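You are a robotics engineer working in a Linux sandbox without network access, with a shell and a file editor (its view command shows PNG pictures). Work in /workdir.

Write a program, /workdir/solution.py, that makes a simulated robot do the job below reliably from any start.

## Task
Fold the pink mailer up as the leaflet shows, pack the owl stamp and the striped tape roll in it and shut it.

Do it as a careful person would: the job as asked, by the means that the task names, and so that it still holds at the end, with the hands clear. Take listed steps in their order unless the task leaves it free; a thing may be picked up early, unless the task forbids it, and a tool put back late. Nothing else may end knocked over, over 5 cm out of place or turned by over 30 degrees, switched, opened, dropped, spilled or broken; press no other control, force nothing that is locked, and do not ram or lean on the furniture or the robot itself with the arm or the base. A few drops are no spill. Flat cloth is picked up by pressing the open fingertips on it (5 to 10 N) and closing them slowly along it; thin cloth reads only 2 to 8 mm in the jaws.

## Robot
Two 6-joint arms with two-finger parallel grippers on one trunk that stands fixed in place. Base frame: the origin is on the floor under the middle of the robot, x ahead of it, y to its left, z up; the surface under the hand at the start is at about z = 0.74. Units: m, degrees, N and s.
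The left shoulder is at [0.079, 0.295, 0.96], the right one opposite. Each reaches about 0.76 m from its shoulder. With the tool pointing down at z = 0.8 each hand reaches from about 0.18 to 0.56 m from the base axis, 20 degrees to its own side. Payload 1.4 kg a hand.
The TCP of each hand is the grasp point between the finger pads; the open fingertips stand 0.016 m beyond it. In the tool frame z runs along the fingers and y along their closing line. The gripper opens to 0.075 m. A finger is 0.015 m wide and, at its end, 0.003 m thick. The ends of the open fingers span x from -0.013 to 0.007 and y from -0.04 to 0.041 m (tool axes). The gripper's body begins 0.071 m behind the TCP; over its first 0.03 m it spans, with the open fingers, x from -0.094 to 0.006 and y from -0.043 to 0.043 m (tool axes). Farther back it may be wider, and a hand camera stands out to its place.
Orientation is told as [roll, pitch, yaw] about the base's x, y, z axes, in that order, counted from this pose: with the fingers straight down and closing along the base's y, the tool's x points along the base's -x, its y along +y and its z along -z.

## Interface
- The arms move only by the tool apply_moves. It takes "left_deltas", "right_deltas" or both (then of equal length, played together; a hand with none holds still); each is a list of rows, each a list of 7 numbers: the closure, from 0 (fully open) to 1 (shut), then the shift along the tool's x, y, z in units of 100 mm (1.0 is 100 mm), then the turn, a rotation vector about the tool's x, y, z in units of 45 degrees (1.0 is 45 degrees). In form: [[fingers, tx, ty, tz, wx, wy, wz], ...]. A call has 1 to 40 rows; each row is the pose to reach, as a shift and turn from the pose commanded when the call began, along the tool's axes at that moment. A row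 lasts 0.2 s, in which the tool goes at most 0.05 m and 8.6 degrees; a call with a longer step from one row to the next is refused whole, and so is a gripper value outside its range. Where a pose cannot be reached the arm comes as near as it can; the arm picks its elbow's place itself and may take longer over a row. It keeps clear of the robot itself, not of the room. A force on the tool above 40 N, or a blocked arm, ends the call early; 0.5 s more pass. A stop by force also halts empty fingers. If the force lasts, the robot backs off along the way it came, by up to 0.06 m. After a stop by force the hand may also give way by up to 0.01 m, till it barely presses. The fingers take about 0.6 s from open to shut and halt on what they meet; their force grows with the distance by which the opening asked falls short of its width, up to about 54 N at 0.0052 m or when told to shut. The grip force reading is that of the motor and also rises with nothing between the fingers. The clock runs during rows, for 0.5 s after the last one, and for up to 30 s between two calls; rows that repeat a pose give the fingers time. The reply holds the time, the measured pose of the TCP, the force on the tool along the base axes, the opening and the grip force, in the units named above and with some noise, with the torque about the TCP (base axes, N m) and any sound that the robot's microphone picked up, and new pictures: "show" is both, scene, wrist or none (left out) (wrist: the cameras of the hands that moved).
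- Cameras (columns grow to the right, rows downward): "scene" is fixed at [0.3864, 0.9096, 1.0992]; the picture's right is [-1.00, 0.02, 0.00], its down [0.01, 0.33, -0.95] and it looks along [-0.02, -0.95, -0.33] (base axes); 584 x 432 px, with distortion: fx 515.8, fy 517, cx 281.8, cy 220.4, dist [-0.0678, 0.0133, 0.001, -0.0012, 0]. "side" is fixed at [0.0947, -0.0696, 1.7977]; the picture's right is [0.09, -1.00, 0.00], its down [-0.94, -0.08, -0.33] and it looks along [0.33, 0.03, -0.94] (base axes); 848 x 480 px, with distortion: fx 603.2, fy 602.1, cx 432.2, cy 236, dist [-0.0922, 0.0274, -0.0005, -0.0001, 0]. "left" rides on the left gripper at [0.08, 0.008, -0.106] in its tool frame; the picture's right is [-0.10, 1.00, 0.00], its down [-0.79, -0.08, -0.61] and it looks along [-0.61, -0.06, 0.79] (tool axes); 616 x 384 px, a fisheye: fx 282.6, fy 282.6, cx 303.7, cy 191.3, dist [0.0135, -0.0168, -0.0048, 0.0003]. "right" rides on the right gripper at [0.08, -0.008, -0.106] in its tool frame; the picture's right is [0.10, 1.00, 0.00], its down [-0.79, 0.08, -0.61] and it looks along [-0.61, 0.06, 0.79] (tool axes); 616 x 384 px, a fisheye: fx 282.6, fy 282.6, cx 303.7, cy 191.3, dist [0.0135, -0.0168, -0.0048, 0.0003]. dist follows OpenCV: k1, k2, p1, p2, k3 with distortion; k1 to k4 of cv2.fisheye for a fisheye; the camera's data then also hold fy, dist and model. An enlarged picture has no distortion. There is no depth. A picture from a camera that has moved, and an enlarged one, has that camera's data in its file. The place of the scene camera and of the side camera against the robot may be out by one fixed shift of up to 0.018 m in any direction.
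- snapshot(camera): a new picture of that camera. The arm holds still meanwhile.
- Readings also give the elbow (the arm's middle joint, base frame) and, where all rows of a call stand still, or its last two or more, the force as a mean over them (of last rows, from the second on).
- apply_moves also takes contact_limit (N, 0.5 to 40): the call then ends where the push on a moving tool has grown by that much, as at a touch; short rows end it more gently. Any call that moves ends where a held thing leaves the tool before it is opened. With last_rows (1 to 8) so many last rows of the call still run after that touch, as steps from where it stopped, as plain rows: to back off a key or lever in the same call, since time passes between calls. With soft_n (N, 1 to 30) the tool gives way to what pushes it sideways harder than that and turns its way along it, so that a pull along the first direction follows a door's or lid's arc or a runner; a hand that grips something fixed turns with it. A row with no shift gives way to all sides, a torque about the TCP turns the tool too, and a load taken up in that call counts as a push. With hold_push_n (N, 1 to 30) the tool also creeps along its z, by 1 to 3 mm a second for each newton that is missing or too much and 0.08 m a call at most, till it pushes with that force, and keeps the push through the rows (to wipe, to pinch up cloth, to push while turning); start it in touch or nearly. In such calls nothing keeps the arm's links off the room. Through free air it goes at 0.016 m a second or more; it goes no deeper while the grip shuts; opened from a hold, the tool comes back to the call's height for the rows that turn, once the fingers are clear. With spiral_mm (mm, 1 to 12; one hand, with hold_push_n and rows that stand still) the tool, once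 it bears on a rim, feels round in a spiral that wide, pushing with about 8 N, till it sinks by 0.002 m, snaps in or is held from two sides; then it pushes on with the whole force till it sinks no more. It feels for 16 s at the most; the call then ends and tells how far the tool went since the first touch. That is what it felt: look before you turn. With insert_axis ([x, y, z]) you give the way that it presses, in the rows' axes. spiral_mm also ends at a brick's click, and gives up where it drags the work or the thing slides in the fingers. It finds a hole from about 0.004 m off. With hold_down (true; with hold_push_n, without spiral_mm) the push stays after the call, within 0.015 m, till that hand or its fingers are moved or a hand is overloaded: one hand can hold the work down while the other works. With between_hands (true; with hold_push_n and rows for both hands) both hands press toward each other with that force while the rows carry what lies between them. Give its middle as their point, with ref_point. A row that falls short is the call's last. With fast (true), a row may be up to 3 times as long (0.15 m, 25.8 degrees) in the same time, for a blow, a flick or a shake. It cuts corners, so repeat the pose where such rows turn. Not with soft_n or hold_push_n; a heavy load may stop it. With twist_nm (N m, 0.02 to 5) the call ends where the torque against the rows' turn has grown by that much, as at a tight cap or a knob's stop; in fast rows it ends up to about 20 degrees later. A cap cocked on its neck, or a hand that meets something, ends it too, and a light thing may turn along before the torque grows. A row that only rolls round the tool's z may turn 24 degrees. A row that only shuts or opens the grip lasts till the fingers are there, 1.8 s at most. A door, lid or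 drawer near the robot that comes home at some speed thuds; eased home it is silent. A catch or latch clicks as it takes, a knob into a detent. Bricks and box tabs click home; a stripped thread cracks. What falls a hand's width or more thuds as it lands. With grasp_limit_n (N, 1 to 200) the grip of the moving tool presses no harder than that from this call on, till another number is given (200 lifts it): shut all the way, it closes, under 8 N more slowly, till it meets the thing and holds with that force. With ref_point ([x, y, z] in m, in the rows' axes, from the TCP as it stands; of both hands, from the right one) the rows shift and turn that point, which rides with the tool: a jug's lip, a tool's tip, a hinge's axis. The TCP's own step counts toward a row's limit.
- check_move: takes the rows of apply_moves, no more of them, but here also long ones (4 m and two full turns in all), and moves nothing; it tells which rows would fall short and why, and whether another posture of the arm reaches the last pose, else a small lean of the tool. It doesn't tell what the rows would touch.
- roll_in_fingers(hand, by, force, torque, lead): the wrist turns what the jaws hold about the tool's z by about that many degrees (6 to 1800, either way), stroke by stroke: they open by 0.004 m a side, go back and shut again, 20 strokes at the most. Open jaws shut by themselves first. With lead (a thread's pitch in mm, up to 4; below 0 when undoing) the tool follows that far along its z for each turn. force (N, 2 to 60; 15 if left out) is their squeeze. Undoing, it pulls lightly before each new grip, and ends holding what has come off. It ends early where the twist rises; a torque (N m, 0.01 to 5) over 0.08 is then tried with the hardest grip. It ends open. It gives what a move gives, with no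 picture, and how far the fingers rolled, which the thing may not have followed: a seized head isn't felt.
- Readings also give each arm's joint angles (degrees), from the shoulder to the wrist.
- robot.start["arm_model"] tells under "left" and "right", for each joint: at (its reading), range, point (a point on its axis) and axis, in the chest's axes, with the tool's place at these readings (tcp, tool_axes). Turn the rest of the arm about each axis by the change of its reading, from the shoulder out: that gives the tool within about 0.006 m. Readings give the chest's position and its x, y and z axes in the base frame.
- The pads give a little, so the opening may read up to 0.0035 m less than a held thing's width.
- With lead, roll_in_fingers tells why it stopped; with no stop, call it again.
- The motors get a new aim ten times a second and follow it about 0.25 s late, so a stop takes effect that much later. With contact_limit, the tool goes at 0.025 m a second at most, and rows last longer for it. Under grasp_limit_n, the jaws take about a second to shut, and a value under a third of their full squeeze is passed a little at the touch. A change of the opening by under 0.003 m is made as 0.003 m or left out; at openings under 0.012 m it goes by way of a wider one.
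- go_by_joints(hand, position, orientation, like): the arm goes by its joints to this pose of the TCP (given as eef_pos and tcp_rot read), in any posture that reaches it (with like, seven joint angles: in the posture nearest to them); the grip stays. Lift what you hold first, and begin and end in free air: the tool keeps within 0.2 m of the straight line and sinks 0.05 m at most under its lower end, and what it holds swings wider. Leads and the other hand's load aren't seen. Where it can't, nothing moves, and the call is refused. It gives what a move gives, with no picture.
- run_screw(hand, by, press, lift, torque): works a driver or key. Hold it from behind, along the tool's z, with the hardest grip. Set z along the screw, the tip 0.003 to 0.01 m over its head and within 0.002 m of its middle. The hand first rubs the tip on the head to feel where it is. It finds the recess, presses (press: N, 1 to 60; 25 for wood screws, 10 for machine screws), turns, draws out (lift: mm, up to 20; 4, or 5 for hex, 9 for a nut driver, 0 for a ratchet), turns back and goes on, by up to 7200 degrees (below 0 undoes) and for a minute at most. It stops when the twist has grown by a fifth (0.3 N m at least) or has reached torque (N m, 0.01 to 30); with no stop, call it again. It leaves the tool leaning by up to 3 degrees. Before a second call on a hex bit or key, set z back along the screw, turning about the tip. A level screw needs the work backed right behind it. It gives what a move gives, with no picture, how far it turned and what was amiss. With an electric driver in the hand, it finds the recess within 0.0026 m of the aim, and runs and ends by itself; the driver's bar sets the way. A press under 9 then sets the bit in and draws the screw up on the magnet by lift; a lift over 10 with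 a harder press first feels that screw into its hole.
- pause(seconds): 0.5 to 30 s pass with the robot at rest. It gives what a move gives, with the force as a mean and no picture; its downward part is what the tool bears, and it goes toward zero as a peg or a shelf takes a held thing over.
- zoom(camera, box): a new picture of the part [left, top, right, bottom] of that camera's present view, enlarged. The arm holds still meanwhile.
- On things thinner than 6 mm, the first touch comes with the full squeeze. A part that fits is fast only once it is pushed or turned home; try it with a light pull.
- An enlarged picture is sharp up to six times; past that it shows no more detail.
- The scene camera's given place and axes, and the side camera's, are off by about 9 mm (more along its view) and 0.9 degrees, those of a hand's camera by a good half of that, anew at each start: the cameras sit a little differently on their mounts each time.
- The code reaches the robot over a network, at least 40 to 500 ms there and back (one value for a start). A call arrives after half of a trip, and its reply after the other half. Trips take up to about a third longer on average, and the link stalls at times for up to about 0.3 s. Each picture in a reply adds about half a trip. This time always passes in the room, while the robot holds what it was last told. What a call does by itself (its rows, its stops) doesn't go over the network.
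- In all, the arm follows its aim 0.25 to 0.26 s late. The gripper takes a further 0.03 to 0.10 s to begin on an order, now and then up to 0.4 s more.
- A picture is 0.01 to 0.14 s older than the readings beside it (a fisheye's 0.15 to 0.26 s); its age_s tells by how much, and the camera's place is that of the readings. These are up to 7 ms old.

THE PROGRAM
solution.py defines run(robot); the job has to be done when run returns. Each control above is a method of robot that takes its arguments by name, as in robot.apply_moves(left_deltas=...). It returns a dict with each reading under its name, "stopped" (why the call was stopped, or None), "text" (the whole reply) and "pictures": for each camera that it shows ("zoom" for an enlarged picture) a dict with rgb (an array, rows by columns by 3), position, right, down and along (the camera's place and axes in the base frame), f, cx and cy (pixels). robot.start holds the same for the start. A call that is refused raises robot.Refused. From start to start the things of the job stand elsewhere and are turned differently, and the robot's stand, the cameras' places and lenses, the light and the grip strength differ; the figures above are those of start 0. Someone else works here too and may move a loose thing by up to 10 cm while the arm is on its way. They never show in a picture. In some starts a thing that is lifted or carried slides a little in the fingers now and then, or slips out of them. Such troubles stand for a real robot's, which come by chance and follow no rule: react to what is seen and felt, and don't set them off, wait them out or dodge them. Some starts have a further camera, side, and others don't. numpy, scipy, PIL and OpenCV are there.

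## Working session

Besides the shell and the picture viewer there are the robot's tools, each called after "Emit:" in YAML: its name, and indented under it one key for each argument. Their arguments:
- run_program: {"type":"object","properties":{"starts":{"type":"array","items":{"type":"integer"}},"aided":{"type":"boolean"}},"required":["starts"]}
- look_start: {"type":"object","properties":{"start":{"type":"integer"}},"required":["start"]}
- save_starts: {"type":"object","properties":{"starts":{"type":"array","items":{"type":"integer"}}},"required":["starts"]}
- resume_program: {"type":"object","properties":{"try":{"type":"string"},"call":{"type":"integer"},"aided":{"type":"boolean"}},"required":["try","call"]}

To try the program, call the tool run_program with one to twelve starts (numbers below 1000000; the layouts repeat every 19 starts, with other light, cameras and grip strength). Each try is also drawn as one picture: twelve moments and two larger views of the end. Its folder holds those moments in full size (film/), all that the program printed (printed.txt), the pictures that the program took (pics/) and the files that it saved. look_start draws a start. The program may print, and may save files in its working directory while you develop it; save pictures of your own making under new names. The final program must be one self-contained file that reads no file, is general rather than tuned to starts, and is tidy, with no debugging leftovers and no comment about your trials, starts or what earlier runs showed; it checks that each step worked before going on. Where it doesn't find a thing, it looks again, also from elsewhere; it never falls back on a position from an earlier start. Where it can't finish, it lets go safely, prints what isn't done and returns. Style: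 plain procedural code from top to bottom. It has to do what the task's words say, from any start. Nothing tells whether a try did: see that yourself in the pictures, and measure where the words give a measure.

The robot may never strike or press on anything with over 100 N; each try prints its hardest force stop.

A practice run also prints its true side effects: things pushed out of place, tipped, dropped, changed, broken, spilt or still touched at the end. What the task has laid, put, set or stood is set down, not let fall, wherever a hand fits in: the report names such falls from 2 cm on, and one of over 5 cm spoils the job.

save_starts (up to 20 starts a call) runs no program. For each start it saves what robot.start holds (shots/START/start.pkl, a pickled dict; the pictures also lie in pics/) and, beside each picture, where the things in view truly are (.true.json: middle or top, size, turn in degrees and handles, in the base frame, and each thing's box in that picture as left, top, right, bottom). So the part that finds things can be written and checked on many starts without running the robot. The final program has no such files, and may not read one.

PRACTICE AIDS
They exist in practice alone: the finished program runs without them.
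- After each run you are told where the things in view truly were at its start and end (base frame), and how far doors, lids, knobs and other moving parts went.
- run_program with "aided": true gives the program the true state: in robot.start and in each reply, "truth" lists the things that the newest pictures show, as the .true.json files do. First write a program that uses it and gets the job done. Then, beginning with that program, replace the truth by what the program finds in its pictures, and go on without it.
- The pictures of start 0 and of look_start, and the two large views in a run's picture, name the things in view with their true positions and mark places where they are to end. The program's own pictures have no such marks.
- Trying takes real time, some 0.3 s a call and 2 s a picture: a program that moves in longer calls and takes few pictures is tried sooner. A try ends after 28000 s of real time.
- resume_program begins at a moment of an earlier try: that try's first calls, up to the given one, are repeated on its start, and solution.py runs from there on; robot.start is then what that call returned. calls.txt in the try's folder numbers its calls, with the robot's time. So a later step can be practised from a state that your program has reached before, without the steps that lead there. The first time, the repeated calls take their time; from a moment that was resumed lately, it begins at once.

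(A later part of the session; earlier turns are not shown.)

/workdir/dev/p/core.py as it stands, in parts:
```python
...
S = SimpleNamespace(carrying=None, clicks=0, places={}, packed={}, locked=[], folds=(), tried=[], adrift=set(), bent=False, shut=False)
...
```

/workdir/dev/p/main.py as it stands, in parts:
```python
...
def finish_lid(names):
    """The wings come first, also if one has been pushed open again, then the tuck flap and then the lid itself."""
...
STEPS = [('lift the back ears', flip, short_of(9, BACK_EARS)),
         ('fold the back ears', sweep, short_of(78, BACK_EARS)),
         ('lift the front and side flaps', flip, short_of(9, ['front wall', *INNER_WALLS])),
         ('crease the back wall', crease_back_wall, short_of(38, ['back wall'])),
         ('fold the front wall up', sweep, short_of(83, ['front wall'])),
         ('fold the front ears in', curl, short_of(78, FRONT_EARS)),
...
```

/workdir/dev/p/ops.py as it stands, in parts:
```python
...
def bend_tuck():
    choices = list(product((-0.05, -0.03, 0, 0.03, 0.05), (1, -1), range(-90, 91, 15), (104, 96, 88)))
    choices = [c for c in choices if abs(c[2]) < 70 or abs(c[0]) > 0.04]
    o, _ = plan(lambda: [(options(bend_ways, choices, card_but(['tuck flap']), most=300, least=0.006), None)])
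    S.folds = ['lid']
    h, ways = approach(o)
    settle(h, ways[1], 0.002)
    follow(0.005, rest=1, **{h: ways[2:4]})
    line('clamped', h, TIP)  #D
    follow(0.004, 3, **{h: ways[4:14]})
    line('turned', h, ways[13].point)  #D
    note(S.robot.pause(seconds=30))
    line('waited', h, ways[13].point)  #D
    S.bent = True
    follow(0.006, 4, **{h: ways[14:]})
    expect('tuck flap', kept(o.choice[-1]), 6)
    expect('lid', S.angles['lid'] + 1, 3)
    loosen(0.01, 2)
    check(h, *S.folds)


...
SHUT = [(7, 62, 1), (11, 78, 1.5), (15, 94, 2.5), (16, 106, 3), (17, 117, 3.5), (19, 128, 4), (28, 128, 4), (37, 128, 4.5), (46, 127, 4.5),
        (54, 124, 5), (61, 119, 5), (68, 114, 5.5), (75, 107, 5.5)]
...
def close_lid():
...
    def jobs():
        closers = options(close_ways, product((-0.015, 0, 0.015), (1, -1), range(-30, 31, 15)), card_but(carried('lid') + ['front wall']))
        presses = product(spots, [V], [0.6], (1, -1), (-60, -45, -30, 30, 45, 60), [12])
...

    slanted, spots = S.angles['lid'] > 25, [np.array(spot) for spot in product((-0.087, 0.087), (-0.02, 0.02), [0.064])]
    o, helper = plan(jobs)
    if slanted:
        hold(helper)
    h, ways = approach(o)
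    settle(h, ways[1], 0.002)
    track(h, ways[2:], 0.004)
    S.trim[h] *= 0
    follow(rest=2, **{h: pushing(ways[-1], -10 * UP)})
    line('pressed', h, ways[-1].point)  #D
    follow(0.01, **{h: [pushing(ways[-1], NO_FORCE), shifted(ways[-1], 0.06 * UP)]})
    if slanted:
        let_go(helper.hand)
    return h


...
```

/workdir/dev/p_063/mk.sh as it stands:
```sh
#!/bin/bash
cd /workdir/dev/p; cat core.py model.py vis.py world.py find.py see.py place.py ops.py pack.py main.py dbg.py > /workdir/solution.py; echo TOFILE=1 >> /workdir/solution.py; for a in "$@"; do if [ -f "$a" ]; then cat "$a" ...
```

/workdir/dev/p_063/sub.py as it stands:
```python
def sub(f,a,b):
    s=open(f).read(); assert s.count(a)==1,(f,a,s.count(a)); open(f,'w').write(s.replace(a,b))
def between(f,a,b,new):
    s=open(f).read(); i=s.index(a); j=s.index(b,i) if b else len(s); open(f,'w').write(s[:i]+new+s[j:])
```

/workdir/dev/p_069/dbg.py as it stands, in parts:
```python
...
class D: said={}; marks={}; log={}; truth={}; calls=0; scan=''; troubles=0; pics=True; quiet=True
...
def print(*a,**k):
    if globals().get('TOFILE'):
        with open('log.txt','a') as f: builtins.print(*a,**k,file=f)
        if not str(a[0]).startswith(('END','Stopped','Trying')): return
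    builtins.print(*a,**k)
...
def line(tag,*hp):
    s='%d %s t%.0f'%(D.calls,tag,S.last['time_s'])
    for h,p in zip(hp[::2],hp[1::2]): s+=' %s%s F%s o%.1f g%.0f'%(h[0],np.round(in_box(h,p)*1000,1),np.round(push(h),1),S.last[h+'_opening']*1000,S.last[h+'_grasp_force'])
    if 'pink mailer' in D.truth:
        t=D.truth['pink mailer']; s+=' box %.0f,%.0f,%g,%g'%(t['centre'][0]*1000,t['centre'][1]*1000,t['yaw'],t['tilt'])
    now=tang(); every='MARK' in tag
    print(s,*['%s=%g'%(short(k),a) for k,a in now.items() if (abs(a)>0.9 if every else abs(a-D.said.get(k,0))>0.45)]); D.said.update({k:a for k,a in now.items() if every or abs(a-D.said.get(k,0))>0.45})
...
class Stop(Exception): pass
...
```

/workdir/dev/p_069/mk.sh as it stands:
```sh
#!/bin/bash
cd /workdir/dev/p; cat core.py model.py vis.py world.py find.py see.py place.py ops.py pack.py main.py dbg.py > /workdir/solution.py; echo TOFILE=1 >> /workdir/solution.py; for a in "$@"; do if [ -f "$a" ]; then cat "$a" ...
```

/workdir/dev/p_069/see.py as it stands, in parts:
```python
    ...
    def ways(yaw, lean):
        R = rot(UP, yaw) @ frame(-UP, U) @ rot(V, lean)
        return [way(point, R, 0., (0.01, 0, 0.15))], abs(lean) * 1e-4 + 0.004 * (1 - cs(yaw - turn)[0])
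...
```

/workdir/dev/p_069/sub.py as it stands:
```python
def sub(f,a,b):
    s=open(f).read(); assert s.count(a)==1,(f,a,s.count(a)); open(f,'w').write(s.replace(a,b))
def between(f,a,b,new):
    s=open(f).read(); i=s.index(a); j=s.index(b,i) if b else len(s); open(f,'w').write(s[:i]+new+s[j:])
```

```bash
cd /workdir/runs; d=$(ls -d 0*_start130 | tail -1); echo $d; tail -n +9 $d/log.txt | cut -c1-150 | grep -v "^ *[0-9]* t \[" 
```

```text
074_start130
30 == MARK shut the lid cpu11 t1584 box 380,130,-74,0 fw=90.1 bw=91.2 l=1.1 tf=41.4 lfe=89.5 lbe=89.5 low=89.6 lwt=93 liw=86.3 llw=92.6 rfe=89.5 row=8
  go left room 30/30 cost 3 [15 32 75 68 58 -53] close_ways 0.015 -1 -30
32 see l0.98/0.99 e[-6 1 1] fw:94/90.1  t1596 box 380,130,-74,0
   MSG 48 ['stopped in row 3 (left hand): the held thing left the tool; the commanded pose is now the measured one']
54 pressed t1628 l[10.1 -23.7 61.4] F[0.5 -0.9 -8.7] o57.1 g0 box 369,131,-73,0
59 see l?1.00/0.98 sc0.93/0.93 si1.00/0.99 r0.93/0.95 e[-6 3 1] l:91/91.5 tf:84/88.1 [0] t1631 box 369,131,-73,0 liw=86.8
59 == MARK shut the lid cpu17 t1631 box 369,131,-73,0 fw=89.3 bw=91.1 l=91.5 tf=88.1 lfe=89.4 lbe=89.5 low=89.6 lwt=92.6 liw=86.8 llw=92.5 rfe=89.5 ro
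  go left room 70/70 cost 0 [27 27 108 45 90 45] press_ways [0 -0.033 0.063] [1 0 0] 0.5 1 0 13
62 see l0.98/0.98 e[-6 3 1] tf:85/88.1  t1644 box 369,131,-73,0
65 hold t1649 l[-2.8 -33.1 60.6] F[0.3 0.3 -11.3] o37.1 g0 box 369,131,-73,0
70 see l0.99/0.98 sc0.87/0.95 si0.98/1.00 r0.93/0.94 e[-6 2 1] l:91/91.5 tf:84/88.1 [1] t1652 box 369,131,-73,0
70 == MARK shut the lid cpu22 t1652 box 369,131,-73,0 fw=89.2 bw=91.2 l=91.5 tf=88.1 lfe=89.4 lbe=89.5 low=89.6 lwt=92.6 liw=86.8 llw=92.5 rfe=89.5 ro
END cpu22 ['shut the lid'] troubles 0
71 MARK end t1662 box 369,131,-73,0 fw=89.2 bw=91.2 l=91.5 tf=88.1 lfe=89.4 lbe=89.5 low=89.6 lwt=92.6 liw=86.8 llw=92.5 rfe=89.5 row=89.6 rwt=81.6 ri
```

```bash
cd /workdir/dev/p; export OMP_NUM_THREADS=1 OPENBLAS_NUM_THREADS=1; grep -a "^ *[0-9]* t \[" /workdir/runs/074_start130/log.txt | cut -c1-130 | sed 's/ t1[0-9]* / /'; cat > /tmp/lidtest.py <<'E'
_SHUT=list(SHUT)
def fl(n):
    D.n=getattr(D,'n',0)+1
    if D.n>4: raise Stop()
    SHUT[:]=[(a,min(t,80),d) for a,t,d in _SHUT] if D.n==1 else _SHUT
    finish_lid(n)
STEPS[8]=('shut the lid',fl,lambda:[] if S.shut else ['lid'])
E
python3 boot.py 130 8 2 /tmp/lidtest.py
```

```text
35 t [15 22 190] l[14.9 21.5 190.6] F[0.5 0.1 0.2] o74.6 g0 box 380,130,-74,0 l=2.4 tf=43
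36 t [15 6 177] l[15.3 7.5 178.3] F[0.6 -0.1 -1.3] o71.6 g0 box 380,130,-74,0 l=8 tf=56.2
37 t [15 -4 164] l[15.4 -5.2 166.3] F[0.6 0.3 -2.6] o65.8 g0 box 380,130,-74,0 l=13.7 tf=67.3
38 t [15 -9 150] l[14.6 -14.7 149.7] F[0.4 1 -3.2] o52.3 g1 box 381,130,-74,0 l=20 tf=84.4
39 t [15 -8 142] l[14.1 -11.7 143.6] F[0.8 1.4 -4.6] o42.5 g1 box 383,131,-73,0 l=21.6 tf=91.8
40 t [15 -5 135] l[14.2 -11.4 134.5] F[0.6 2.3 -4.7] o36.1 g1 box 383,131,-72,0 l=25.6 tf=104.7
41 t [15 -2 129] l[15.2 -5.6 127.4] F[0.6 2.5 -4.7] o30.7 g2 box 384,131,-72,0 l=25.1 tf=123.2
42 t [15 -12 120] l[15.9 -5.2 120.6] F[0.3 1.4 -3.8] o30.7 g2 box 384,131,-72,0 tf=130.9
43 t [15 -19 109] l[17.1 -13.4 111.1] F[-0.4 -0.1 -2.9] o30.9 g3 box 384,131,-72,0 l=33.1
44 t [15 -26 98] l[15.9 -24 98.9] F[-0.8 -1 -2.4] o31.1 g3 box 382,132,-72,0 l=43.7 tf=129.7
45 t [15 -32 87] l[12.3 -35 84.2] F[-0.1 0.3 -3.6] o32.2 g3 box 379,134,-73,0 l=56.4 tf=123.7
46 t [15 -37 76] l[12.3 -41.1 72.9] F[0.3 1.2 -3.6] o35.7 g2 box 380,135,-73,0 l=64 tf=116.9
47 t [15 -41 69] l[11.7 -44.2 65] F[0.2 0.8 -3.4] o35.7 g3 box 380,135,-73,0 l=70.7 tf=112.8
49 t [15 -45 69] l[13.1 -43.8 66.8] F[-0.8 -0.7 -1.5] o32.9 g0 box 385,135,-71,0 fw=89.3 l=77.1 tf=100
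50 t [15 -16 81] l[13.6 -10.4 85.5] F[0.9 -0.9 -4.7] o57.3 g1 box 382,134,-72,10 fw=88.8 l=74.8 tf=101.3
51 t [15 -17 75] l[7.4 -23.1 67.8] F[0.2 -0.8 -1.9] o57.2 g1 box 368,132,-73,0 fw=89.3 l=86.6 tf=92.9
52 t [15 -18 70] l[7.2 -22.7 64.8] F[1.5 0.1 -2.7] o57.1 g1 box 368,132,-73,0 l=89.7 tf=89.9
53 t [15 -18 66] l[11.8 -21.8 63.6] F[1.6 0.3 -2.5] o57.1 g0 box 369,131,-73,0 l=91.5 tf=88.1
```

Emit:
resume_program:
  try: "069_start130"
  call: 867
  aided: true

```text
start 130: the program ran to its end; ended at 1819 s after 170 calls; force stops 0; side effects: mailer flap is still touched; picture: runs/075_start130/film.png
truly, at the start (base frame, m): pink mailer middle [0.31, 0.209, 0.741], turned -97.0 degrees; owl stamp middle [0.403, -0.103, 0.753], turned -65.0 degrees; pink mailer inside top [0.314, 0.209, 0.743], turned -97.0 degrees; striped tape roll middle [0.48, -0.075, 0.753], turned 110.0 degrees; pink mailer right inner wall middle [0.288, 0.022, 0.741], turned to -0.0 degrees (shut 90.0, open 0.0); order tray middle [0.44, -0.089, 0.744], turned -70.0 degrees; pink mailer right wall top middle [0.292, 0.056, 0.741], turned to -0.0 degrees (shut 90.0, open 0.0); pink mailer back wall middle [0.393, 0.199, 0.741], turned to -0.0 degrees (shut 90.0, open 0.0); pink mailer front wall middle [0.228, 0.219, 0.741], turned to 0.0 degrees (shut 90.0, open 0.0); pink mailer right outer wall middle [0.296, 0.09, 0.741], turned to -0.0 degrees (shut 90.0, open 0.0); pink mailer left outer wall middle [0.325, 0.328, 0.741], turned to -0.0 degrees (shut 90.0, open 0.0); pink mailer left back ear middle [0.404, 0.306, 0.741], turned to 0.0 degrees (shut 90.0, open 0.0); pink mailer right back ear middle [0.379, 0.093, 0.741], turned to 0.0 degrees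 (shut 90.0, open 0.0); pink mailer left front ear middle [0.242, 0.326, 0.741], turned to -0.0 degrees (shut 90.0, open 0.0); pink mailer lid middle [0.474, 0.19, 0.741], turned to -0.0 degrees (shut 90.0, open 0.0); pink mailer left wall top middle [0.329, 0.363, 0.741], turned to -0.0 degrees (shut 90.0, open 0.0)
truly, at the end (base frame, m): pink mailer middle [0.42, 0.148, 0.741], turned -81.0 degrees; owl stamp middle [0.411, 0.182, 0.752], turned 6.0 degrees; pink mailer inside top [0.424, 0.149, 0.743], turned -81.0 degrees; striped tape roll middle [0.41, 0.127, 0.752], turned 68.0 degrees; pink mailer tuck flap middle [0.361, 0.139, 0.86], turned to 34.9 degrees (shut 90.0, open 0.0); pink mailer right lid wing middle [0.428, 0.073, 0.814], turned to 92.4 degrees (shut 90.0, open 0.0); pink mailer right wall top middle [0.434, 0.064, 0.805], turned to 82.0 degrees (shut 90.0, open 0.0); pink mailer lid middle [0.429, 0.15, 0.833], turned to 54.7 degrees (shut 90.0, open 0.0); pink mailer right inner wall middle [0.433, 0.068, 0.775], turned to 97.3 degrees (shut 90.0, open 0.0); pink mailer right outer wall middle [0.434, 0.061, 0.773], turned to 89.6 degrees (shut 90.0, open 0.0); pink mailer right front ear middle [0.405, 0.06, 0.771], turned to 89.5 degrees (shut 90.0, open 0.0); pink mailer front wall middle [0.37, 0.14, 0.773], turned to 90.6 degrees (shut 90.0, open 0.0); pink mailer left lid wing middle [0.405, 0.223, 0.814], turned to 92.3 degrees (shut 90.0, open 0.0); pink mailer left wall top middle [0.407, 0.233, 0.804], turned to 91.2 degrees (shut 90.0, open 0.0); pink mailer left front ear middle [0.379, 0.228, 0.771], turned to 89.5 degrees (shut 90.0, open 0.0); pink mailer left inner wall middle [0.408, 0.229, 0.774], turned to 88.1 degrees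 (shut 90.0, open 0.0)
truly, parts that move: pink mailer right inner wall turns from 90 (shut) to 0 (open) degrees: -0 at the start, -0 to 97.8 on the way, 97.3 at the end; pink mailer right wall top turns from 90 (shut) to 0 (open) degrees: -0 at the start, -0 to 82 on the way, 82 at the end; pink mailer back wall turns from 90 (shut) to 0 (open) degrees: -0 at the start, -0 to 91.2 on the way, 91.2 at the end; pink mailer front wall turns from 90 (shut) to 0 (open) degrees: 0 at the start, 0 to 90.7 on the way, 90.6 at the end; pink mailer right outer wall turns from 90 (shut) to 0 (open) degrees: -0 at the start, -0 to 90.1 on the way, 89.6 at the end; pink mailer left outer wall turns from 90 (shut) to 0 (open) degrees: -0 at the start, -0 to 89.6 on the way, 89.6 at the end; pink mailer left back ear turns from 90 (shut) to 0 (open) degrees: 0 at the start, 0 to 89.5 on the way, 89.5 at the end; pink mailer right back ear turns from 90 (shut) to 0 (open) degrees: 0 at the start, 0 to 0 on the way, 0 at the end

booted
END cpu33 ['shut the lid'] troubles 0
```

```bash
cd /workdir/runs; d=$(ls -d 0*_start130 | tail -1); echo $d; tail -n +10 $d/log.txt | cut -c1-135 | sed 's/ t1[0-9]* / /' | awk '/MARK/{m++} m==1 || !/^ *[0-9]* t \[/' | grep -v MARK
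```

```text
075_start130
  go left room 28/28 cost 3 [15 32 74 68 58 -53] close_ways 0.015 -1 -30
32 see l1.00/1.00 e[-5 4 1] fw:94/90.1  box 380,130,-74,0
53 pressed l[14.6 -14 67.1] F[0.9 -1.6 -9.9] o58.2 g0 box 409,142,-72,0 l=86.8 tf=30.4
58 see l?0.21/0.49 sc?0.69/0.94 si?0.94/0.97 r0.83/0.90 e[-5 5 1] fw:95/90.2 l:55/54.7 [65] box 408,141,-73,0 l=54.7 tf=32
  go right room 26/26 cost 5 [28 52 86 32 46 104] press_ways [0.087 -0.02 0.064] [0 1 0] 0.6 -1 45 12
61 see r0.89/0.89 e[-5 6 1] fw:95/90.2  box 408,141,-73,0 l=52.2 tf=32.5
64 hold r[88.8 -18.4 65.5] F[-1.3 -0.1 -11.9] o29.9 g0 box 409,143,-73,0
  go left room 45/26 cost 2 [20 29 92 60 70 -51] close_ways -0.015 -1 -15
66 see l0.88/0.88 e[-6 4 1] fw:95/90.2  box 409,143,-73,0 bw=90.7
69 t [-15 -45 122] l[-14.1 -44.6 124.4] F[0.5 -0.3 -2] o55.0 g0 box 408,143,-73,0 tf=33.9
70 t [-15 -45 98] l[-15.1 -53.1 93.6] F[-0.1 1.2 -0.8] o49.1 g0 box 409,143,-73,0 l=70.4 tf=38.6 rlw=95.2
71 t [-15 -45 90] l[-15.6 -54.2 86.1] F[-0.2 2.3 -1.2] o49.1 g1 box 409,143,-73,0 l=74.8 tf=40.7 rlw=98.3
72 t [-15 -45 84] l[-17.4 -50.2 78.7] F[-0.4 2.1 -0.1] o46.3 g0 box 410,143,-74,0 l=80.2 tf=42.2 rfe=90.8 row=90.1 rlw=92.7
73 t [-15 -45 81] l[-17.9 -48.9 77.3] F[-0.2 2.3 -0.2] o41.9 g0 box 411,143,-74,0 l=81.5
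74 t [-15 -39 79] l[-18.4 -44.7 76.6] F[0.5 4.2 -2.1] o38.9 g0 box 411,143,-74,0 l=84
75 t [-15 -32 79] l[-15.4 -27.8 83.4] F[0.4 2.4 -2.1] o32.1 g0 box 413,144,-75,0 l=80.5 tf=41.2 lwt=92.4 liw=87 rfe=90.2
76 t [-15 -32 79] l[-15.1 -27.3 82.9] F[0.3 0.9 -1.7] o32.1 g0 box 413,144,-75,0
77 t [-15 -32 79] l[-14.3 -29.5 80.9] F[0.1 -0 -1.9] o32.0 g0 box 413,144,-75,0
78 t [-15 -33 79] l[-16.2 -31.5 79.2] F[0.2 -0.4 -1.5] o32.0 g0 box 413,144,-75,0 l=82.1
79 t [-15 -35 79] l[-16.9 -37.3 74.8] F[-0.2 -1.3 -0.5] o35.0 g0 box 413,144,-75,0 l=85.5
80 t [-15 -38 76] l[-16.9 -39.2 74.5] F[-0.2 -1.4 -0.1] o35.0 g0 box 413,144,-75,0
81 t [-15 -42 69] l[-15.8 -41.1 71.9] F[1 0.9 -3.3] o34.8 g0 box 413,144,-75,0 l=86.3 tf=39.1
82 t [-15 -45 69] l[-15 -40 71.2] F[0.8 -0.9 -2.4] o31.7 g0 box 413,144,-75,0 tf=37.6
83 t [-15 -17 81] l[-16 -24.8 75] F[0.2 -0.5 -1.5] o57.5 g0 box 412,144,-75,0 l=82.3 tf=40.6 row=89.6
84 t [-15 -18 75] l[-16.3 -20.9 74.2] F[0.3 0.2 -1.8] o57.3 g0 box 412,144,-75,0
85 t [-15 -19 69] l[-15.2 -16.4 70.6] F[0.5 0.3 -2.1] o57.3 g0 box 412,144,-75,0 l=84.4
86 t [-15 -19 66] l[-15.2 -16.1 67.5] F[0.7 0.3 -2.8] o57.2 g0 box 412,144,-75,0 l=86.4 tf=39.4
87 pressed l[-14.7 -18 66] F[0.7 -1.4 -9.8] o57.3 g0 box 412,144,-75,0 tf=33.8
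93 see l?0.34/0.88 sc0.72/0.93 si0.76/0.98 r0.75/0.94 e[-5 5 1] fw:95/90.6 l:55/54.1 [64] box 412,145,-75,0 l=54.1 tf=35.9 rfe=89
  go right room 21/21 cost 3 [31 58 65 49 61 107] press_ways [0.087 0.02 0.064] [0 1 0] 0.6 -1 30 12
96 see r0.99/0.99 e[-4 5 1] fw:95/90.6  box 412,145,-75,0 l=53.4
99 hold r[88.4 17.5 62.4] F[-1.1 0.1 -12.9] o29.9 g0 box 412,145,-75,0 l=82.2
  go left room 34/21 cost 3 [13 24 102 50 57 -56] close_ways -0.015 -1 -30
101 see l?0.22/0.37 e[-4 5 1] fw:95/90.5 l:55/82.2  box 412,145,-75,0
104 see sc?0.56/0.56 si0.73/0.73 r?0.57/0.60 e[-4 6 1] fw:95/90.5 l:55/82.2  box 412,145,-75,0
126 pressed l[-16 -18.6 66.4] F[0.8 -1.1 -10.3] o56.9 g0 box 412,146,-75,0 tf=35.7
132 see l?0.30/0.90 sc0.71/0.91 si0.84/0.98 r0.67/1.00 e[-3 6 1] fw:95/90.6 l:55/53.6 [72] box 410,146,-75,0 l=53.6 tf=35.1
  go right room 30/30 cost 6 [31 46 91 19 33 -61] press_ways [0.087 -0.02 0.064] [0 1 0] 0.6 1 60 12
136 see r?0.22/0.40 e[-3 6 1] fw:95/90.6  box 410,146,-75,0
139 see sc0.94/0.93 si0.99/0.99 l1.00/1.00 e[-4 6 1] fw:95/90.6 lwt:95/92.1  box 410,146,-75,0
142 hold r[91.3 -22.7 59.2] F[-0.9 -0.6 -11] o29.9 g0 box 410,146,-75,0
  go left room 39/30 cost 3 [15 25 101 50 58 -54] close_ways 0 -1 -30
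144 see l0.96/0.97 e[-5 7 1] fw:95/90.6  box 410,146,-75,0
165 pressed l[-0.3 -16.3 66.2] F[0.6 -1.4 -9.4] o57.5 g1 box 420,148,-81,0 tf=34.1
171 see l?0.18/0.97 sc0.68/0.81 si?0.34/0.98 r?0.05/0.40 e[-4 7 1] fw:96/90.6 l:55/54.7 lwt:95/91.2 [36] box 420,148,-81,0 l=54.7
STOP
END cpu33 ['shut the lid'] troubles 0
```

```bash
cd /workdir/dev/p; export OMP_NUM_THREADS=1 OPENBLAS_NUM_THREADS=1; python3 - <<'E'
from sub import *
sub('ops.py',"(-60, -45, -30, 30, 45, 60), [12])","(-45, 45), [12])")
sub('ops.py',"[np.array(spot) for spot in product((-0.087, 0.087), (-0.02, 0.02), [0.064])]","[np.array([s * 0.086, -0.025, 0.064]) for s in (-1, 1)]")
E
cat > /tmp/lidtest.py <<'E'
_SHUT=list(SHUT); _cw=close_ways
def close_ways(*a):
    w,c=_cw(*a)
    return (w[:-4] if D.n==1 else w),c
def fl(n):
    D.n=getattr(D,'n',0)+1
    if D.n>3: raise Stop()
    SHUT[:]=_SHUT[:6]+[(22,90,2),(30,65,1),(46,62,2),(55,62,2),(63,62,2)] if D.n==1 else _SHUT
    finish_lid(n)
STEPS[8]=('shut the lid',fl,lambda:[] if S.shut else ['lid'])
E
python3 boot.py 130 8 2 /tmp/lidtest.py
```

```text
(no output)
```

Emit:
resume_program:
  try: "069_start130"
  call: 867
  aided: true

```text
start 130: the program ran to its end; ended at 1723 s after 117 calls; force stops 0; side effects: mailer flap is still touched; picture: runs/076_start130/film.png
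truly, at the start (base frame, m): pink mailer middle [0.31, 0.209, 0.741], turned -97.0 degrees; owl stamp middle [0.403, -0.103, 0.753], turned -65.0 degrees; pink mailer inside top [0.314, 0.209, 0.743], turned -97.0 degrees; striped tape roll middle [0.48, -0.075, 0.753], turned 110.0 degrees; pink mailer right inner wall middle [0.288, 0.022, 0.741], turned to -0.0 degrees (shut 90.0, open 0.0); order tray middle [0.44, -0.089, 0.744], turned -70.0 degrees; pink mailer right wall top middle [0.292, 0.056, 0.741], turned to -0.0 degrees (shut 90.0, open 0.0); pink mailer back wall middle [0.393, 0.199, 0.741], turned to -0.0 degrees (shut 90.0, open 0.0); pink mailer front wall middle [0.228, 0.219, 0.741], turned to 0.0 degrees (shut 90.0, open 0.0); pink mailer right outer wall middle [0.296, 0.09, 0.741], turned to -0.0 degrees (shut 90.0, open 0.0); pink mailer left outer wall middle [0.325, 0.328, 0.741], turned to -0.0 degrees (shut 90.0, open 0.0); pink mailer left back ear middle [0.404, 0.306, 0.741], turned to 0.0 degrees (shut 90.0, open 0.0); pink mailer right back ear middle [0.379, 0.093, 0.741], turned to 0.0 degrees (shut 90.0, open 0.0); pink mailer left front ear middle [0.242, 0.326, 0.741], turned to -0.0 degrees (shut 90.0, open 0.0); pink mailer lid middle [0.474, 0.19, 0.741], turned to -0.0 degrees (shut 90.0, open 0.0); pink mailer left wall top middle [0.329, 0.363, 0.741], turned to -0.0 degrees (shut 90.0, open 0.0)
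truly, at the end (base frame, m): pink mailer middle [0.397, 0.139, 0.741], turned -83.0 degrees; owl stamp middle [0.391, 0.174, 0.752], turned 6.0 degrees; pink mailer inside top [0.401, 0.139, 0.743], turned -83.0 degrees; striped tape roll middle [0.391, 0.119, 0.752], turned 67.0 degrees; pink mailer tuck flap middle [0.341, 0.132, 0.855], turned to 54.0 degrees (shut 90.0, open 0.0); pink mailer right lid wing middle [0.403, 0.063, 0.815], turned to 92.6 degrees (shut 90.0, open 0.0); pink mailer right wall top middle [0.407, 0.054, 0.805], turned to 82.3 degrees (shut 90.0, open 0.0); pink mailer right front ear middle [0.379, 0.051, 0.771], turned to 90.0 degrees (shut 90.0, open 0.0); pink mailer lid middle [0.407, 0.14, 0.834], turned to 52.8 degrees (shut 90.0, open 0.0); pink mailer right inner wall middle [0.407, 0.058, 0.775], turned to 97.0 degrees (shut 90.0, open 0.0); pink mailer right outer wall middle [0.408, 0.051, 0.773], turned to 89.6 degrees (shut 90.0, open 0.0); pink mailer left lid wing middle [0.384, 0.214, 0.815], turned to 92.3 degrees (shut 90.0, open 0.0); pink mailer front wall middle [0.346, 0.133, 0.773], turned to 90.6 degrees (shut 90.0, open 0.0); pink mailer left wall top middle [0.386, 0.223, 0.804], turned to 92.1 degrees (shut 90.0, open 0.0); pink mailer left inner wall middle [0.387, 0.22, 0.774], turned to 87.2 degrees (shut 90.0, open 0.0); pink mailer left outer wall middle [0.386, 0.227, 0.773], turned to 89.6 degrees (shut 90.0, open 0.0)
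truly, parts that move: pink mailer right inner wall turns from 90 (shut) to 0 (open) degrees: -0 at the start, -0 to 97.8 on the way, 97 at the end; pink mailer right wall top turns from 90 (shut) to 0 (open) degrees: -0 at the start, -0 to 82.3 on the way, 82.3 at the end; pink mailer back wall turns from 90 (shut) to 0 (open) degrees: -0 at the start, -0 to 91.2 on the way, 91 at the end; pink mailer front wall turns from 90 (shut) to 0 (open) degrees: 0 at the start, 0 to 91.2 on the way, 90.6 at the end; pink mailer right outer wall turns from 90 (shut) to 0 (open) degrees: -0 at the start, -0 to 90.4 on the way, 89.6 at the end; pink mailer left outer wall turns from 90 (shut) to 0 (open) degrees: -0 at the start, -0 to 89.6 on the way, 89.6 at the end; pink mailer left back ear turns from 90 (shut) to 0 (open) degrees: 0 at the start, 0 to 89.5 on the way, 89.5 at the end; pink mailer right back ear turns from 90 (shut) to 0 (open) degrees: 0 at the start, 0 to 0 on the way, 0 at the end

booted
END cpu27 ['shut the lid'] troubles 0
```

```bash
cd /workdir/runs; d=$(ls -d 0*_start130 | tail -1); echo $d; tail -n +10 $d/log.txt | cut -c1-125 | sed 's/ t1[0-9]* / /' | awk '/MARK/{m++} m==1 || !/^ *[0-9]* t \[/' | grep -v MARK
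```

```text
076_start130
  go left room 29/29 cost 3 [14 32 75 68 58 -53] close_ways 0.015 -1 -30
32 see l1.00/1.00 e[-5 4 1] fw:94/90.1  box 381,133,-74,0
47 pressed l[15.4 -44.7 88.2] F[-0.5 0.3 -8.1] o47.6 g2 box 371,129,-75,0 l=47.2 tf=121.2
52 see l?0.17/0.71 sc0.68/0.84 si0.97/0.92 r0.84/0.92 e[-4 4 1] fw:94/90.1 l:25/25.1 [66] box 371,130,-75,0 l=25.1 tf=7
  go left room 38/38 cost 2 [22 25 93 63 70 -50] close_ways -0.015 -1 -15
54 see l0.79/0.75 e[-5 3 1] fw:94/90.1 tf:79/68.5  box 371,131,-75,0 l=23.6 tf=68.5
57 t [-15 -29 145] l[-14.3 -28.6 147.3] F[0.6 -0.3 -2.3] o65.3 g0 box 371,131,-75,0 tf=71.9
58 t [-15 -31 136] l[-15.2 -33.4 132.6] F[0.1 0.5 -0.9] o59.3 g0 box 372,131,-75,0 l=29.7 tf=81.3
59 t [-15 -31 136] l[-15.5 -33 132.8] F[-0.2 0.7 -0.1] o59.3 g0 box 372,131,-75,0
60 t [-15 -29 132] l[-15.5 -30.1 130.8] F[-0.2 0.8 -0.8] o52.4 g0 box 372,131,-75,0 l=31.1 tf=84.7
61 t [-15 -25 126] l[-15.4 -27.3 125.5] F[-0.1 0.8 -1] o42.4 g0 box 372,131,-75,0 l=34.7 tf=91.7
62 t [-15 -20 122] l[-16.4 -23.7 121.2] F[-0.1 1.3 -1.7] o36.1 g0 box 375,133,-76,0 l=38.3 tf=96.5
63 t [-15 -14 118] l[-16.7 -17.4 117.4] F[0.2 1.4 -2.3] o30.6 g1 box 381,135,-76,0 l=41.2 tf=103.5
64 t [-15 -14 118] l[-16.8 -17.2 117.1] F[0.3 1.7 -2.3] o30.6 g1 box 381,135,-76,0
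65 t [-15 -21 109] l[-16.5 -21.2 108] F[0.3 1.1 -2.1] o30.6 g1 box 384,136,-77,0 l=48.1 tf=102.8
66 t [-15 -27 98] l[-15.8 -27.2 97.4] F[0.6 1.1 -2.2] o30.9 g1 box 384,136,-77,0 l=54.4
67 t [-15 -33 87] l[-14.5 -34 87] F[0.7 1.7 -3.3] o34.5 g0 box 389,136,-77,0 fw=90.7 l=61.7 tf=86.8
68 t [-15 -38 76] l[-14.6 -38.1 76.3] F[0.4 1.1 -2.4] o37.6 g0 box 389,136,-77,0 l=67 tf=84.1
69 t [-15 -42 69] l[-14.7 -41.9 69.2] F[0.5 0.8 -3] o37.8 g1 box 389,136,-77,0 l=71.8 tf=78.4
70 t [-15 -45 69] l[-15.3 -42.1 68.6] F[0.2 -0.8 -1.5] o33.3 g0 box 389,136,-77,0 l=77 tf=68.2
71 t [-15 -17 81] l[-14.6 -17.9 80.4] F[0.1 -1.3 -1.9] o56.8 g1 box 387,136,-77,3 l=79.6
72 t [-15 -18 75] l[-15.8 -16.6 76.6] F[0.2 -0.9 -2.3] o56.8 g0 box 385,136,-76,0 l=81.3
73 t [-15 -19 69] l[-16.1 -16.3 71.2] F[0.8 -0.6 -3.2] o56.8 g0 box 385,136,-76,0 l=84.3 tf=62.7
74 t [-15 -19 66] l[-15.7 -16.6 69.1] F[1.4 -0.6 -5.2] o56.7 g0 box 385,136,-76,0 l=85.2 tf=56.3
75 pressed l[-15.9 -17.8 67.1] F[1.1 -1.5 -10.8] o56.8 g0 box 385,136,-76,0 fw=91.2 l=86.1 tf=50.2
80 see l?0.24/0.80 sc0.74/0.90 si0.78/0.98 r0.87/0.96 e[-4 4 1] fw:96/90.8 l:53/52.9 [50] box 383,136,-76,0 l=52.9 tf=5
  go right room 46/24 cost 5 [37 38 95 26 49 -60] press_ways [0.086 -0.025 0.064] [0 1 0] 0.6 1 45 12
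83 see r?0.00/0.15 e[-5 4 1] fw:96/90.6  box 384,136,-76,0 l=51.6
86 see sc0.88/0.89 si0.99/0.99 l1.00/1.00 e[-5 4 1] fw:95/90.6  box 384,136,-76,0
89 hold r[86.1 -24.6 70] F[-1.5 -0.1 -13.9] o30.2 g0 box 384,137,-76,0 rfe=90 row=90.4 rlw=93.4
  go left room 28/24 cost 3 [17 15 115 40 60 -52] close_ways -0.015 -1 -30
91 see l0.90/0.90 e[-6 3 1] fw:95/90.6  box 384,137,-76,0
112 pressed l[-16 -17.1 66.2] F[0.9 -1.4 -9.7] o57.5 g1 box 397,139,-83,0 l=85.9 tf=52.5
118 see l?0.35/0.88 sc?0.65/0.86 si?0.83/0.98 r?0.17/0.13 e[-6 4 1] fw:96/90.6 l:53/52.8 lfe:86/89.5 [43] box 397,139,-
STOP
END cpu27 ['shut the lid'] troubles 0
```

```bash
cd /workdir/runs; grep -a "^ *[0-9]* t \[" 076_start130/log.txt | tail -19 | cut -c1-125 | sed 's/ t1[0-9]* / /'; sed -n '/^def close_lid/,/^def press_lid/p' /workdir/dev/p/ops.py
```

```text
74 t [-15 -19 66] l[-15.7 -16.6 69.1] F[1.4 -0.6 -5.2] o56.7 g0 box 385,136,-76,0 l=85.2 tf=56.3
94 t [-15 -45 114] l[-14.9 -45.7 114.7] F[1.1 0.1 -2] o52.6 g0 box 384,137,-76,0 bw=90.7 l=53.1 tf=62.3
95 t [-15 -45 103] l[-15.9 -51.3 98.5] F[-0.2 1 -0.4] o49.8 g1 box 384,137,-76,0 l=62.9 tf=64.7 rlw=95.5
96 t [-15 -45 95] l[-16.9 -51.4 91.3] F[-0.2 1.6 -0.6] o49.8 g0 box 384,137,-76,0 l=66.6 tf=69.9 rlw=96.8
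97 t [-15 -45 88] l[-16.5 -51.5 85.1] F[-0.1 2.3 -1.4] o46.9 g0 box 384,137,-76,0 l=70.4 tf=72.5 rlw=98.8
98 t [-15 -45 85] l[-16.5 -50.6 80.9] F[-0.6 1.9 -0.4] o43.9 g1 box 385,137,-76,0 l=73 tf=75.6 rlw=101.1
99 t [-15 -38 83] l[-17.8 -46.3 78] F[0.3 3.9 -2] o37.2 g0 box 386,137,-77,0 l=74.2 tf=84.3 row=89.8
100 t [-15 -31 83] l[-21.5 -36.1 77.5] F[1.5 5.2 -3.1] o31.9 g0 box 395,138,-82,0 l=73 tf=86.8 rwt=82.1 riw=97.2 rlw=94
101 t [-15 -31 83] l[-20.6 -33.4 78.8] F[1.9 4.6 -2.8] o31.9 g1 box 396,139,-83,0 l=70.8 tf=89.6 rlw=92.6
102 t [-15 -31 83] l[-19.6 -33.6 78.7] F[1.8 4.4 -2.5] o31.9 g0 box 397,139,-83,0
103 t [-15 -32 83] l[-17.7 -33.5 80] F[1.8 3.9 -2.1] o31.9 g0 box 397,139,-83,0
104 t [-15 -34 83] l[-14.6 -33 82.3] F[0.4 1.7 -0.3] o34.8 g0 box 397,139,-83,0 l=68.8
105 t [-15 -38 76] l[-12.3 -35 80.7] F[1.3 3.2 -1.9] o34.8 g0 box 397,139,-83,0
106 t [-15 -42 69] l[-12.5 -39.3 71.7] F[0.2 1.6 -1.3] o34.8 g0 box 397,139,-83,0 l=70.5
107 t [-15 -45 69] l[-14.5 -40.2 71.3] F[0.5 1.1 -1.6] o31.9 g1 box 397,139,-83,0 l=74.9 tf=78.4 lwt=92.2
108 t [-15 -17 81] l[-15.8 -11.5 84.1] F[0.1 -0.9 -1.3] o57.5 g0 box 397,139,-83,0 tf=68.2 liw=87.2
109 t [-15 -18 75] l[-15.6 -13.5 78.2] F[0.9 -0.3 -2.4] o57.5 g0 box 397,139,-83,0 l=78.9
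110 t [-15 -19 69] l[-14.8 -15.4 71.3] F[1.3 -0.3 -2.6] o57.5 g0 box 397,139,-83,0 l=83.6 tf=66.3 row=90.3
111 t [-15 -19 66] l[-15.8 -14.4 69] F[2.3 -0.2 -4.6] o57.3 g0 box 397,139,-83,0 l=84.8 tf=59.1
def close_lid():
    """A lid that already leans over is pushed at a slant, so then the other hand holds the mailer down by a side."""
    def jobs():
        closers = options(close_ways, product((-0.015, 0, 0.015), (1, -1), range(-30, 31, 15)), card_but(carried('lid') + ['front wall']))
        presses = product(spots, [V], [0.6], (1, -1), (-45, 45), [12])
        return [(closers, options(press_ways, presses, card_points(carried('lid'))) if slanted else None)]

    slanted, spots = S.angles['lid'] > 25, [np.array([s * 0.086, -0.025, 0.064]) for s in (-1, 1)]
    o, helper = plan(jobs)
    if slanted:
        hold(helper)
    h, ways = approach(o)
    settle(h, ways[1], 0.002)
    track(h, ways[2:], 0.004)
    S.trim[h] *= 0
    follow(rest=2, **{h: pushing(ways[-1], -10 * UP)})
    line('pressed', h, ways[-1].point)  #D
    follow(0.01, **{h: [pushing(ways[-1], NO_FORCE), shifted(ways[-1], 0.06 * UP)]})
    if slanted:
        let_go(helper.hand)
    return h


def press_lid():
```

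```bash
cd /workdir/dev/p; export OMP_NUM_THREADS=1 OPENBLAS_NUM_THREADS=1; cp ../p_069/ops.py ops.py; python3 - <<'E'
from sub import *
sub('ops.py',"""    line('waited', h, ways[13].point)  #D
""","""    line('waited', h, ways[13].point)  #D
    S.bent = True
""")
import glob,re
for f in sorted(glob.glob('/workdir/runs/06[01]_*/log.txt')):
    L=open(f,errors='ignore').read().split('\n'); i=[k for k,x in enumerate(L) if 'close_ways' in x]
    if not i: continue
    l=t=None; tr=[]; b=[]
    for x in L[i[0]:]:
        if 'pressed' in x: break
        m=re.search(r' l=([-\d.]+)',x); l=float(m[1]) if m else l
        m=re.search(r' tf=([-\d.]+)',x); t=float(m[1]) if m else t
        if ' t [' in x: tr.append((l,t))
    print(f[14:26],len(i),' '.join('%s/%s'%tuple('-' if v is None else '%.0f'%v for v in p) for p in tr[:13:2]))
E
python3 boot.py 130 8 2
```

```text
060_start78/ 1 -/57 8/79 10/106 10/128 19/137 37/136 59/127
060_start79/ 5 2/62 10/82 14/104 14/126 19/137 14/137 20/131
060_start81/ 2 -0/- 9/80 8/106 12/124 26/136 43/135 64/126
060_start85/ 2 -/- 10/78 9/104 11/129 16/141 14/137 22/132
060_start88/ 1 1/58 9/80 8/108 9/126 18/138 37/137 59/129
061_start100 3 1/54 9/78 15/106 10/131 8/143 10/135 14/112
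061_start101 2 -/62 8/82 11/108 6/131 15/140 30/140 30/135
061_start102 2 -/- 9/84 13/105 10/128 19/140 33/141 42/136
061_start104 2 2/51 11/74 19/101 16/128 20/139 35/140 56/131
061_start106 2 -/58 8/80 12/105 9/132 14/142 10/136 18/131
061_start107 2 -/56 10/78 14/106 12/127 20/140 36/139 54/132
061_start109 1 -/50 11/75 17/102 16/124 19/139 35/138 58/132
061_start93/ 1 1/60 8/81 11/101 12/128 21/136 46/132 65/124
061_start94/ 1 -/- 10/76 16/101 14/124 16/140 32/140 57/131
061_start97/ 1 2/51 10/77 16/103 14/126 28/132 53/127 64/121
```

Emit:
resume_program:
  try: "069_start130"
  call: 867
  aided: true

```text
start 130: the program ran to its end; ended at 1726 s after 81 calls; force stops 0; side effects: none; picture: runs/077_start130/film.png
truly, at the start (base frame, m): pink mailer middle [0.31, 0.209, 0.741], turned -97.0 degrees; owl stamp middle [0.403, -0.103, 0.753], turned -65.0 degrees; pink mailer inside top [0.314, 0.209, 0.743], turned -97.0 degrees; striped tape roll middle [0.48, -0.075, 0.753], turned 110.0 degrees; pink mailer right inner wall middle [0.288, 0.022, 0.741], turned to -0.0 degrees (shut 90.0, open 0.0); order tray middle [0.44, -0.089, 0.744], turned -70.0 degrees; pink mailer right wall top middle [0.292, 0.056, 0.741], turned to -0.0 degrees (shut 90.0, open 0.0); pink mailer back wall middle [0.393, 0.199, 0.741], turned to -0.0 degrees (shut 90.0, open 0.0); pink mailer front wall middle [0.228, 0.219, 0.741], turned to 0.0 degrees (shut 90.0, open 0.0); pink mailer right outer wall middle [0.296, 0.09, 0.741], turned to -0.0 degrees (shut 90.0, open 0.0); pink mailer left outer wall middle [0.325, 0.328, 0.741], turned to -0.0 degrees (shut 90.0, open 0.0); pink mailer left back ear middle [0.404, 0.306, 0.741], turned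 to 0.0 degrees (shut 90.0, open 0.0); pink mailer right back ear middle [0.379, 0.093, 0.741], turned to 0.0 degrees (shut 90.0, open 0.0); pink mailer left front ear middle [0.242, 0.326, 0.741], turned to -0.0 degrees (shut 90.0, open 0.0); pink mailer lid middle [0.474, 0.19, 0.741], turned to -0.0 degrees (shut 90.0, open 0.0); pink mailer left wall top middle [0.329, 0.363, 0.741], turned to -0.0 degrees (shut 90.0, open 0.0)
truly, at the end (base frame, m): pink mailer middle [0.364, 0.132, 0.741], turned -76.0 degrees; owl stamp middle [0.354, 0.165, 0.752], turned 13.0 degrees; pink mailer inside top [0.367, 0.133, 0.743], turned -76.0 degrees; striped tape roll middle [0.361, 0.112, 0.752], turned 73.0 degrees; pink mailer left wall top middle [0.343, 0.214, 0.804], turned to 92.7 degrees (shut 90.0, open 0.0); pink mailer left outer wall middle [0.342, 0.218, 0.773], turned to 89.6 degrees (shut 90.0, open 0.0); pink mailer left lid wing middle [0.347, 0.206, 0.779], turned to 92.5 degrees (shut 90.0, open 0.0); pink mailer left inner wall middle [0.344, 0.211, 0.774], turned to 86.6 degrees (shut 90.0, open 0.0); pink mailer lid middle [0.364, 0.132, 0.802], turned to 91.5 degrees (shut 90.0, open 0.0)
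truly, parts that move: pink mailer right inner wall turns from 90 (shut) to 0 (open) degrees: -0 at the start, -0 to 97.8 on the way, 97.6 at the end; pink mailer right wall top turns from 90 (shut) to 0 (open) degrees: -0 at the start, -0 to 81.7 on the way, 81.7 at the end; pink mailer back wall turns from 90 (shut) to 0 (open) degrees: -0 at the start, -0 to 91.2 on the way, 91.2 at the end; pink mailer front wall turns from 90 (shut) to 0 (open) degrees: 0 at the start, 0 to 90.1 on the way, 89.2 at the end; pink mailer right outer wall turns from 90 (shut) to 0 (open) degrees: -0 at the start, -0 to 89.6 on the way, 89.6 at the end; pink mailer left outer wall turns from 90 (shut) to 0 (open) degrees: -0 at the start, -0 to 89.6 on the way, 89.6 at the end; pink mailer left back ear turns from 90 (shut) to 0 (open) degrees: 0 at the start, 0 to 89.5 on the way, 89.5 at the end; pink mailer right back ear turns from 90 (shut) to 0 (open) degrees: 0 at the start, 0 to 0 on the way, 0 at the end

booted
END cpu27 ['shut the lid'] troubles 0
```

```bash
cd /workdir/runs; d=$(ls -d 0*_start130 | tail -1); echo $d; tail -n +10 $d/log.txt | cut -c1-125 | sed 's/ t1[0-9]* / /' | grep -v MARK
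```

```text
077_start130
  go right room 20/20 cost 8 [32 37 109 -24 42 106] bend_ways 0.03 -1 -60 88
32 see r0.89/0.89 e[-3 4 1] fw:94/90.1  box 381,133,-74,0
35 clamped r[31.1 21.7 189.1] F[-1.4 0.7 -0.4] o2.0 g58 box 381,133,-74,0 l=1.9 tf=43.4
36 turned r[32.4 43.7 160.7] F[-0.9 1.3 -5.3] o2.0 g57 box 380,133,-74,0 l=6.5 tf=82.9
37 waited r[32.3 44 160.8] F[-0.8 1.2 -5.3] o2.0 g58 box 381,133,-74,0
42 see r0.89/0.90 sc0.83/0.81 si0.99/0.97 l1.00/1.00 e[-4 5 1] fw:94/90.1 l:2/1.5 tf:51/48 [139] box 381,134,-74,0 bw=9
  go left room 30/30 cost 3 [14 31 77 67 58 -54] close_ways 0.015 -1 -30
45 see l0.96/0.96 e[-5 6 1] fw:94/90.1 tf:51/48  box 381,134,-74,0
47 t [15 19 186] l[13.5 19 186.9] F[0.6 0.1 -0.5] o74.6 g0 box 381,134,-74,0 l=2.2 tf=50.6
48 t [15 6 177] l[13.8 7.8 176.2] F[0.6 0.1 -1.3] o71.8 g0 box 381,134,-74,0 l=6.9 tf=61.1
49 t [15 -4 164] l[14 -4.8 164.1] F[0.9 0.4 -2.1] o65.8 g0 box 381,134,-74,0 bw=91.2 l=11.8 tf=73
50 t [15 -9 150] l[13.9 -13.9 149.7] F[0.8 0.8 -2.9] o52.1 g1 box 381,134,-74,0 l=17.6 tf=88.1
51 t [15 -8 142] l[13.8 -10.9 142.9] F[1.1 1.1 -4] o42.4 g1 box 381,134,-74,0 tf=100.3
52 t [15 -5 135] l[14.8 -9.4 135.3] F[1.1 1.5 -4.4] o36.1 g1 box 381,134,-74,0 l=19.4 tf=114.3
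53 t [15 -2 129] l[15.6 -1.5 127.9] F[0.8 1.5 -4.4] o31.5 g1 box 381,135,-74,0 l=17.4 tf=131
54 t [15 -11 120] l[16.6 -4.3 121.1] F[0.5 0.3 -3.5] o31.5 g2 box 381,135,-74,0 l=19.3 tf=135.4
55 t [15 -19 109] l[17.7 -13.4 112.2] F[0.1 -0.6 -3.6] o31.7 g3 box 381,135,-74,0 l=28.2
56 t [15 -26 98] l[16.9 -26.5 98.5] F[-0.1 -0.6 -3.5] o31.9 g3 box 380,135,-74,0 l=42.9 tf=132.5
57 t [15 -32 87] l[13.8 -36.4 84.7] F[0.5 1.2 -5.3] o33.0 g3 box 378,136,-74,0 l=54.9 tf=127.8
58 t [15 -37 76] l[11.7 -43 71.3] F[0.9 2.1 -5.3] o35.0 g3 box 377,137,-75,0 l=65.4 tf=122.2
59 t [15 -41 69] l[11.5 -45.1 64.3] F[0.7 2 -4.7] o35.0 g3 box 378,138,-75,0 l=72.2 tf=118.7
60 t [15 -45 69] l[10.8 -45.8 64.2] F[-0.5 -0.5 -1.8] o32.1 g3 box 379,138,-75,0 l=78.2 tf=117.3
61 t [15 -16 81] l[12.3 -7.9 85.2] F[0.5 -2 -3.4] o56.4 g0 box 374,136,-75,3 fw=88 bw=90.7 l=70.2 tf=104.5
62 t [15 -17 75] l[13.2 -14.5 77.2] F[1.2 -1.5 -4.4] o56.7 g0 box 365,131,-76,0 fw=89.1 bw=91.2 l=75.3 tf=101.2
63 t [15 -18 70] l[13.7 -16.8 68.5] F[0.9 -1.8 -2.9] o56.7 g1 box 365,131,-76,0 l=85.5 tf=93.9
64 t [15 -18 66] l[14 -17 66.2] F[1.1 -1.7 -3.4] o56.7 g0 box 364,131,-76,0 l=88.4 tf=91.2
65 pressed l[11.5 -18.7 62.8] F[0.2 -1.6 -8.2] o56.7 g0 box 364,132,-76,0 l=91.4 tf=88.2
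70 see l0.69/1.00 sc0.90/0.93 si0.91/0.93 r0.95/0.95 e[-6 6 1] l:90/91.4 tf:85/88.2 [3] box 364,132,-76,0
  go left room 72/72 cost 0 [27 26 110 44 90 42] press_ways [0 -0.033 0.063] [1 0 0] 0.5 1 0 13
72 see l0.97/0.97 e[-6 7 1]   box 364,132,-76,0
76 hold l[-1.2 -31.8 61.4] F[0.4 0.1 -10.9] o37.4 g0 box 364,132,-76,0
81 see l0.99/0.97 sc0.93/0.95 si0.98/0.97 r0.92/0.94 e[-6 7 1] l:89/91.5 [7] box 364,132,-76,0
END cpu27 ['shut the lid'] troubles 0
```

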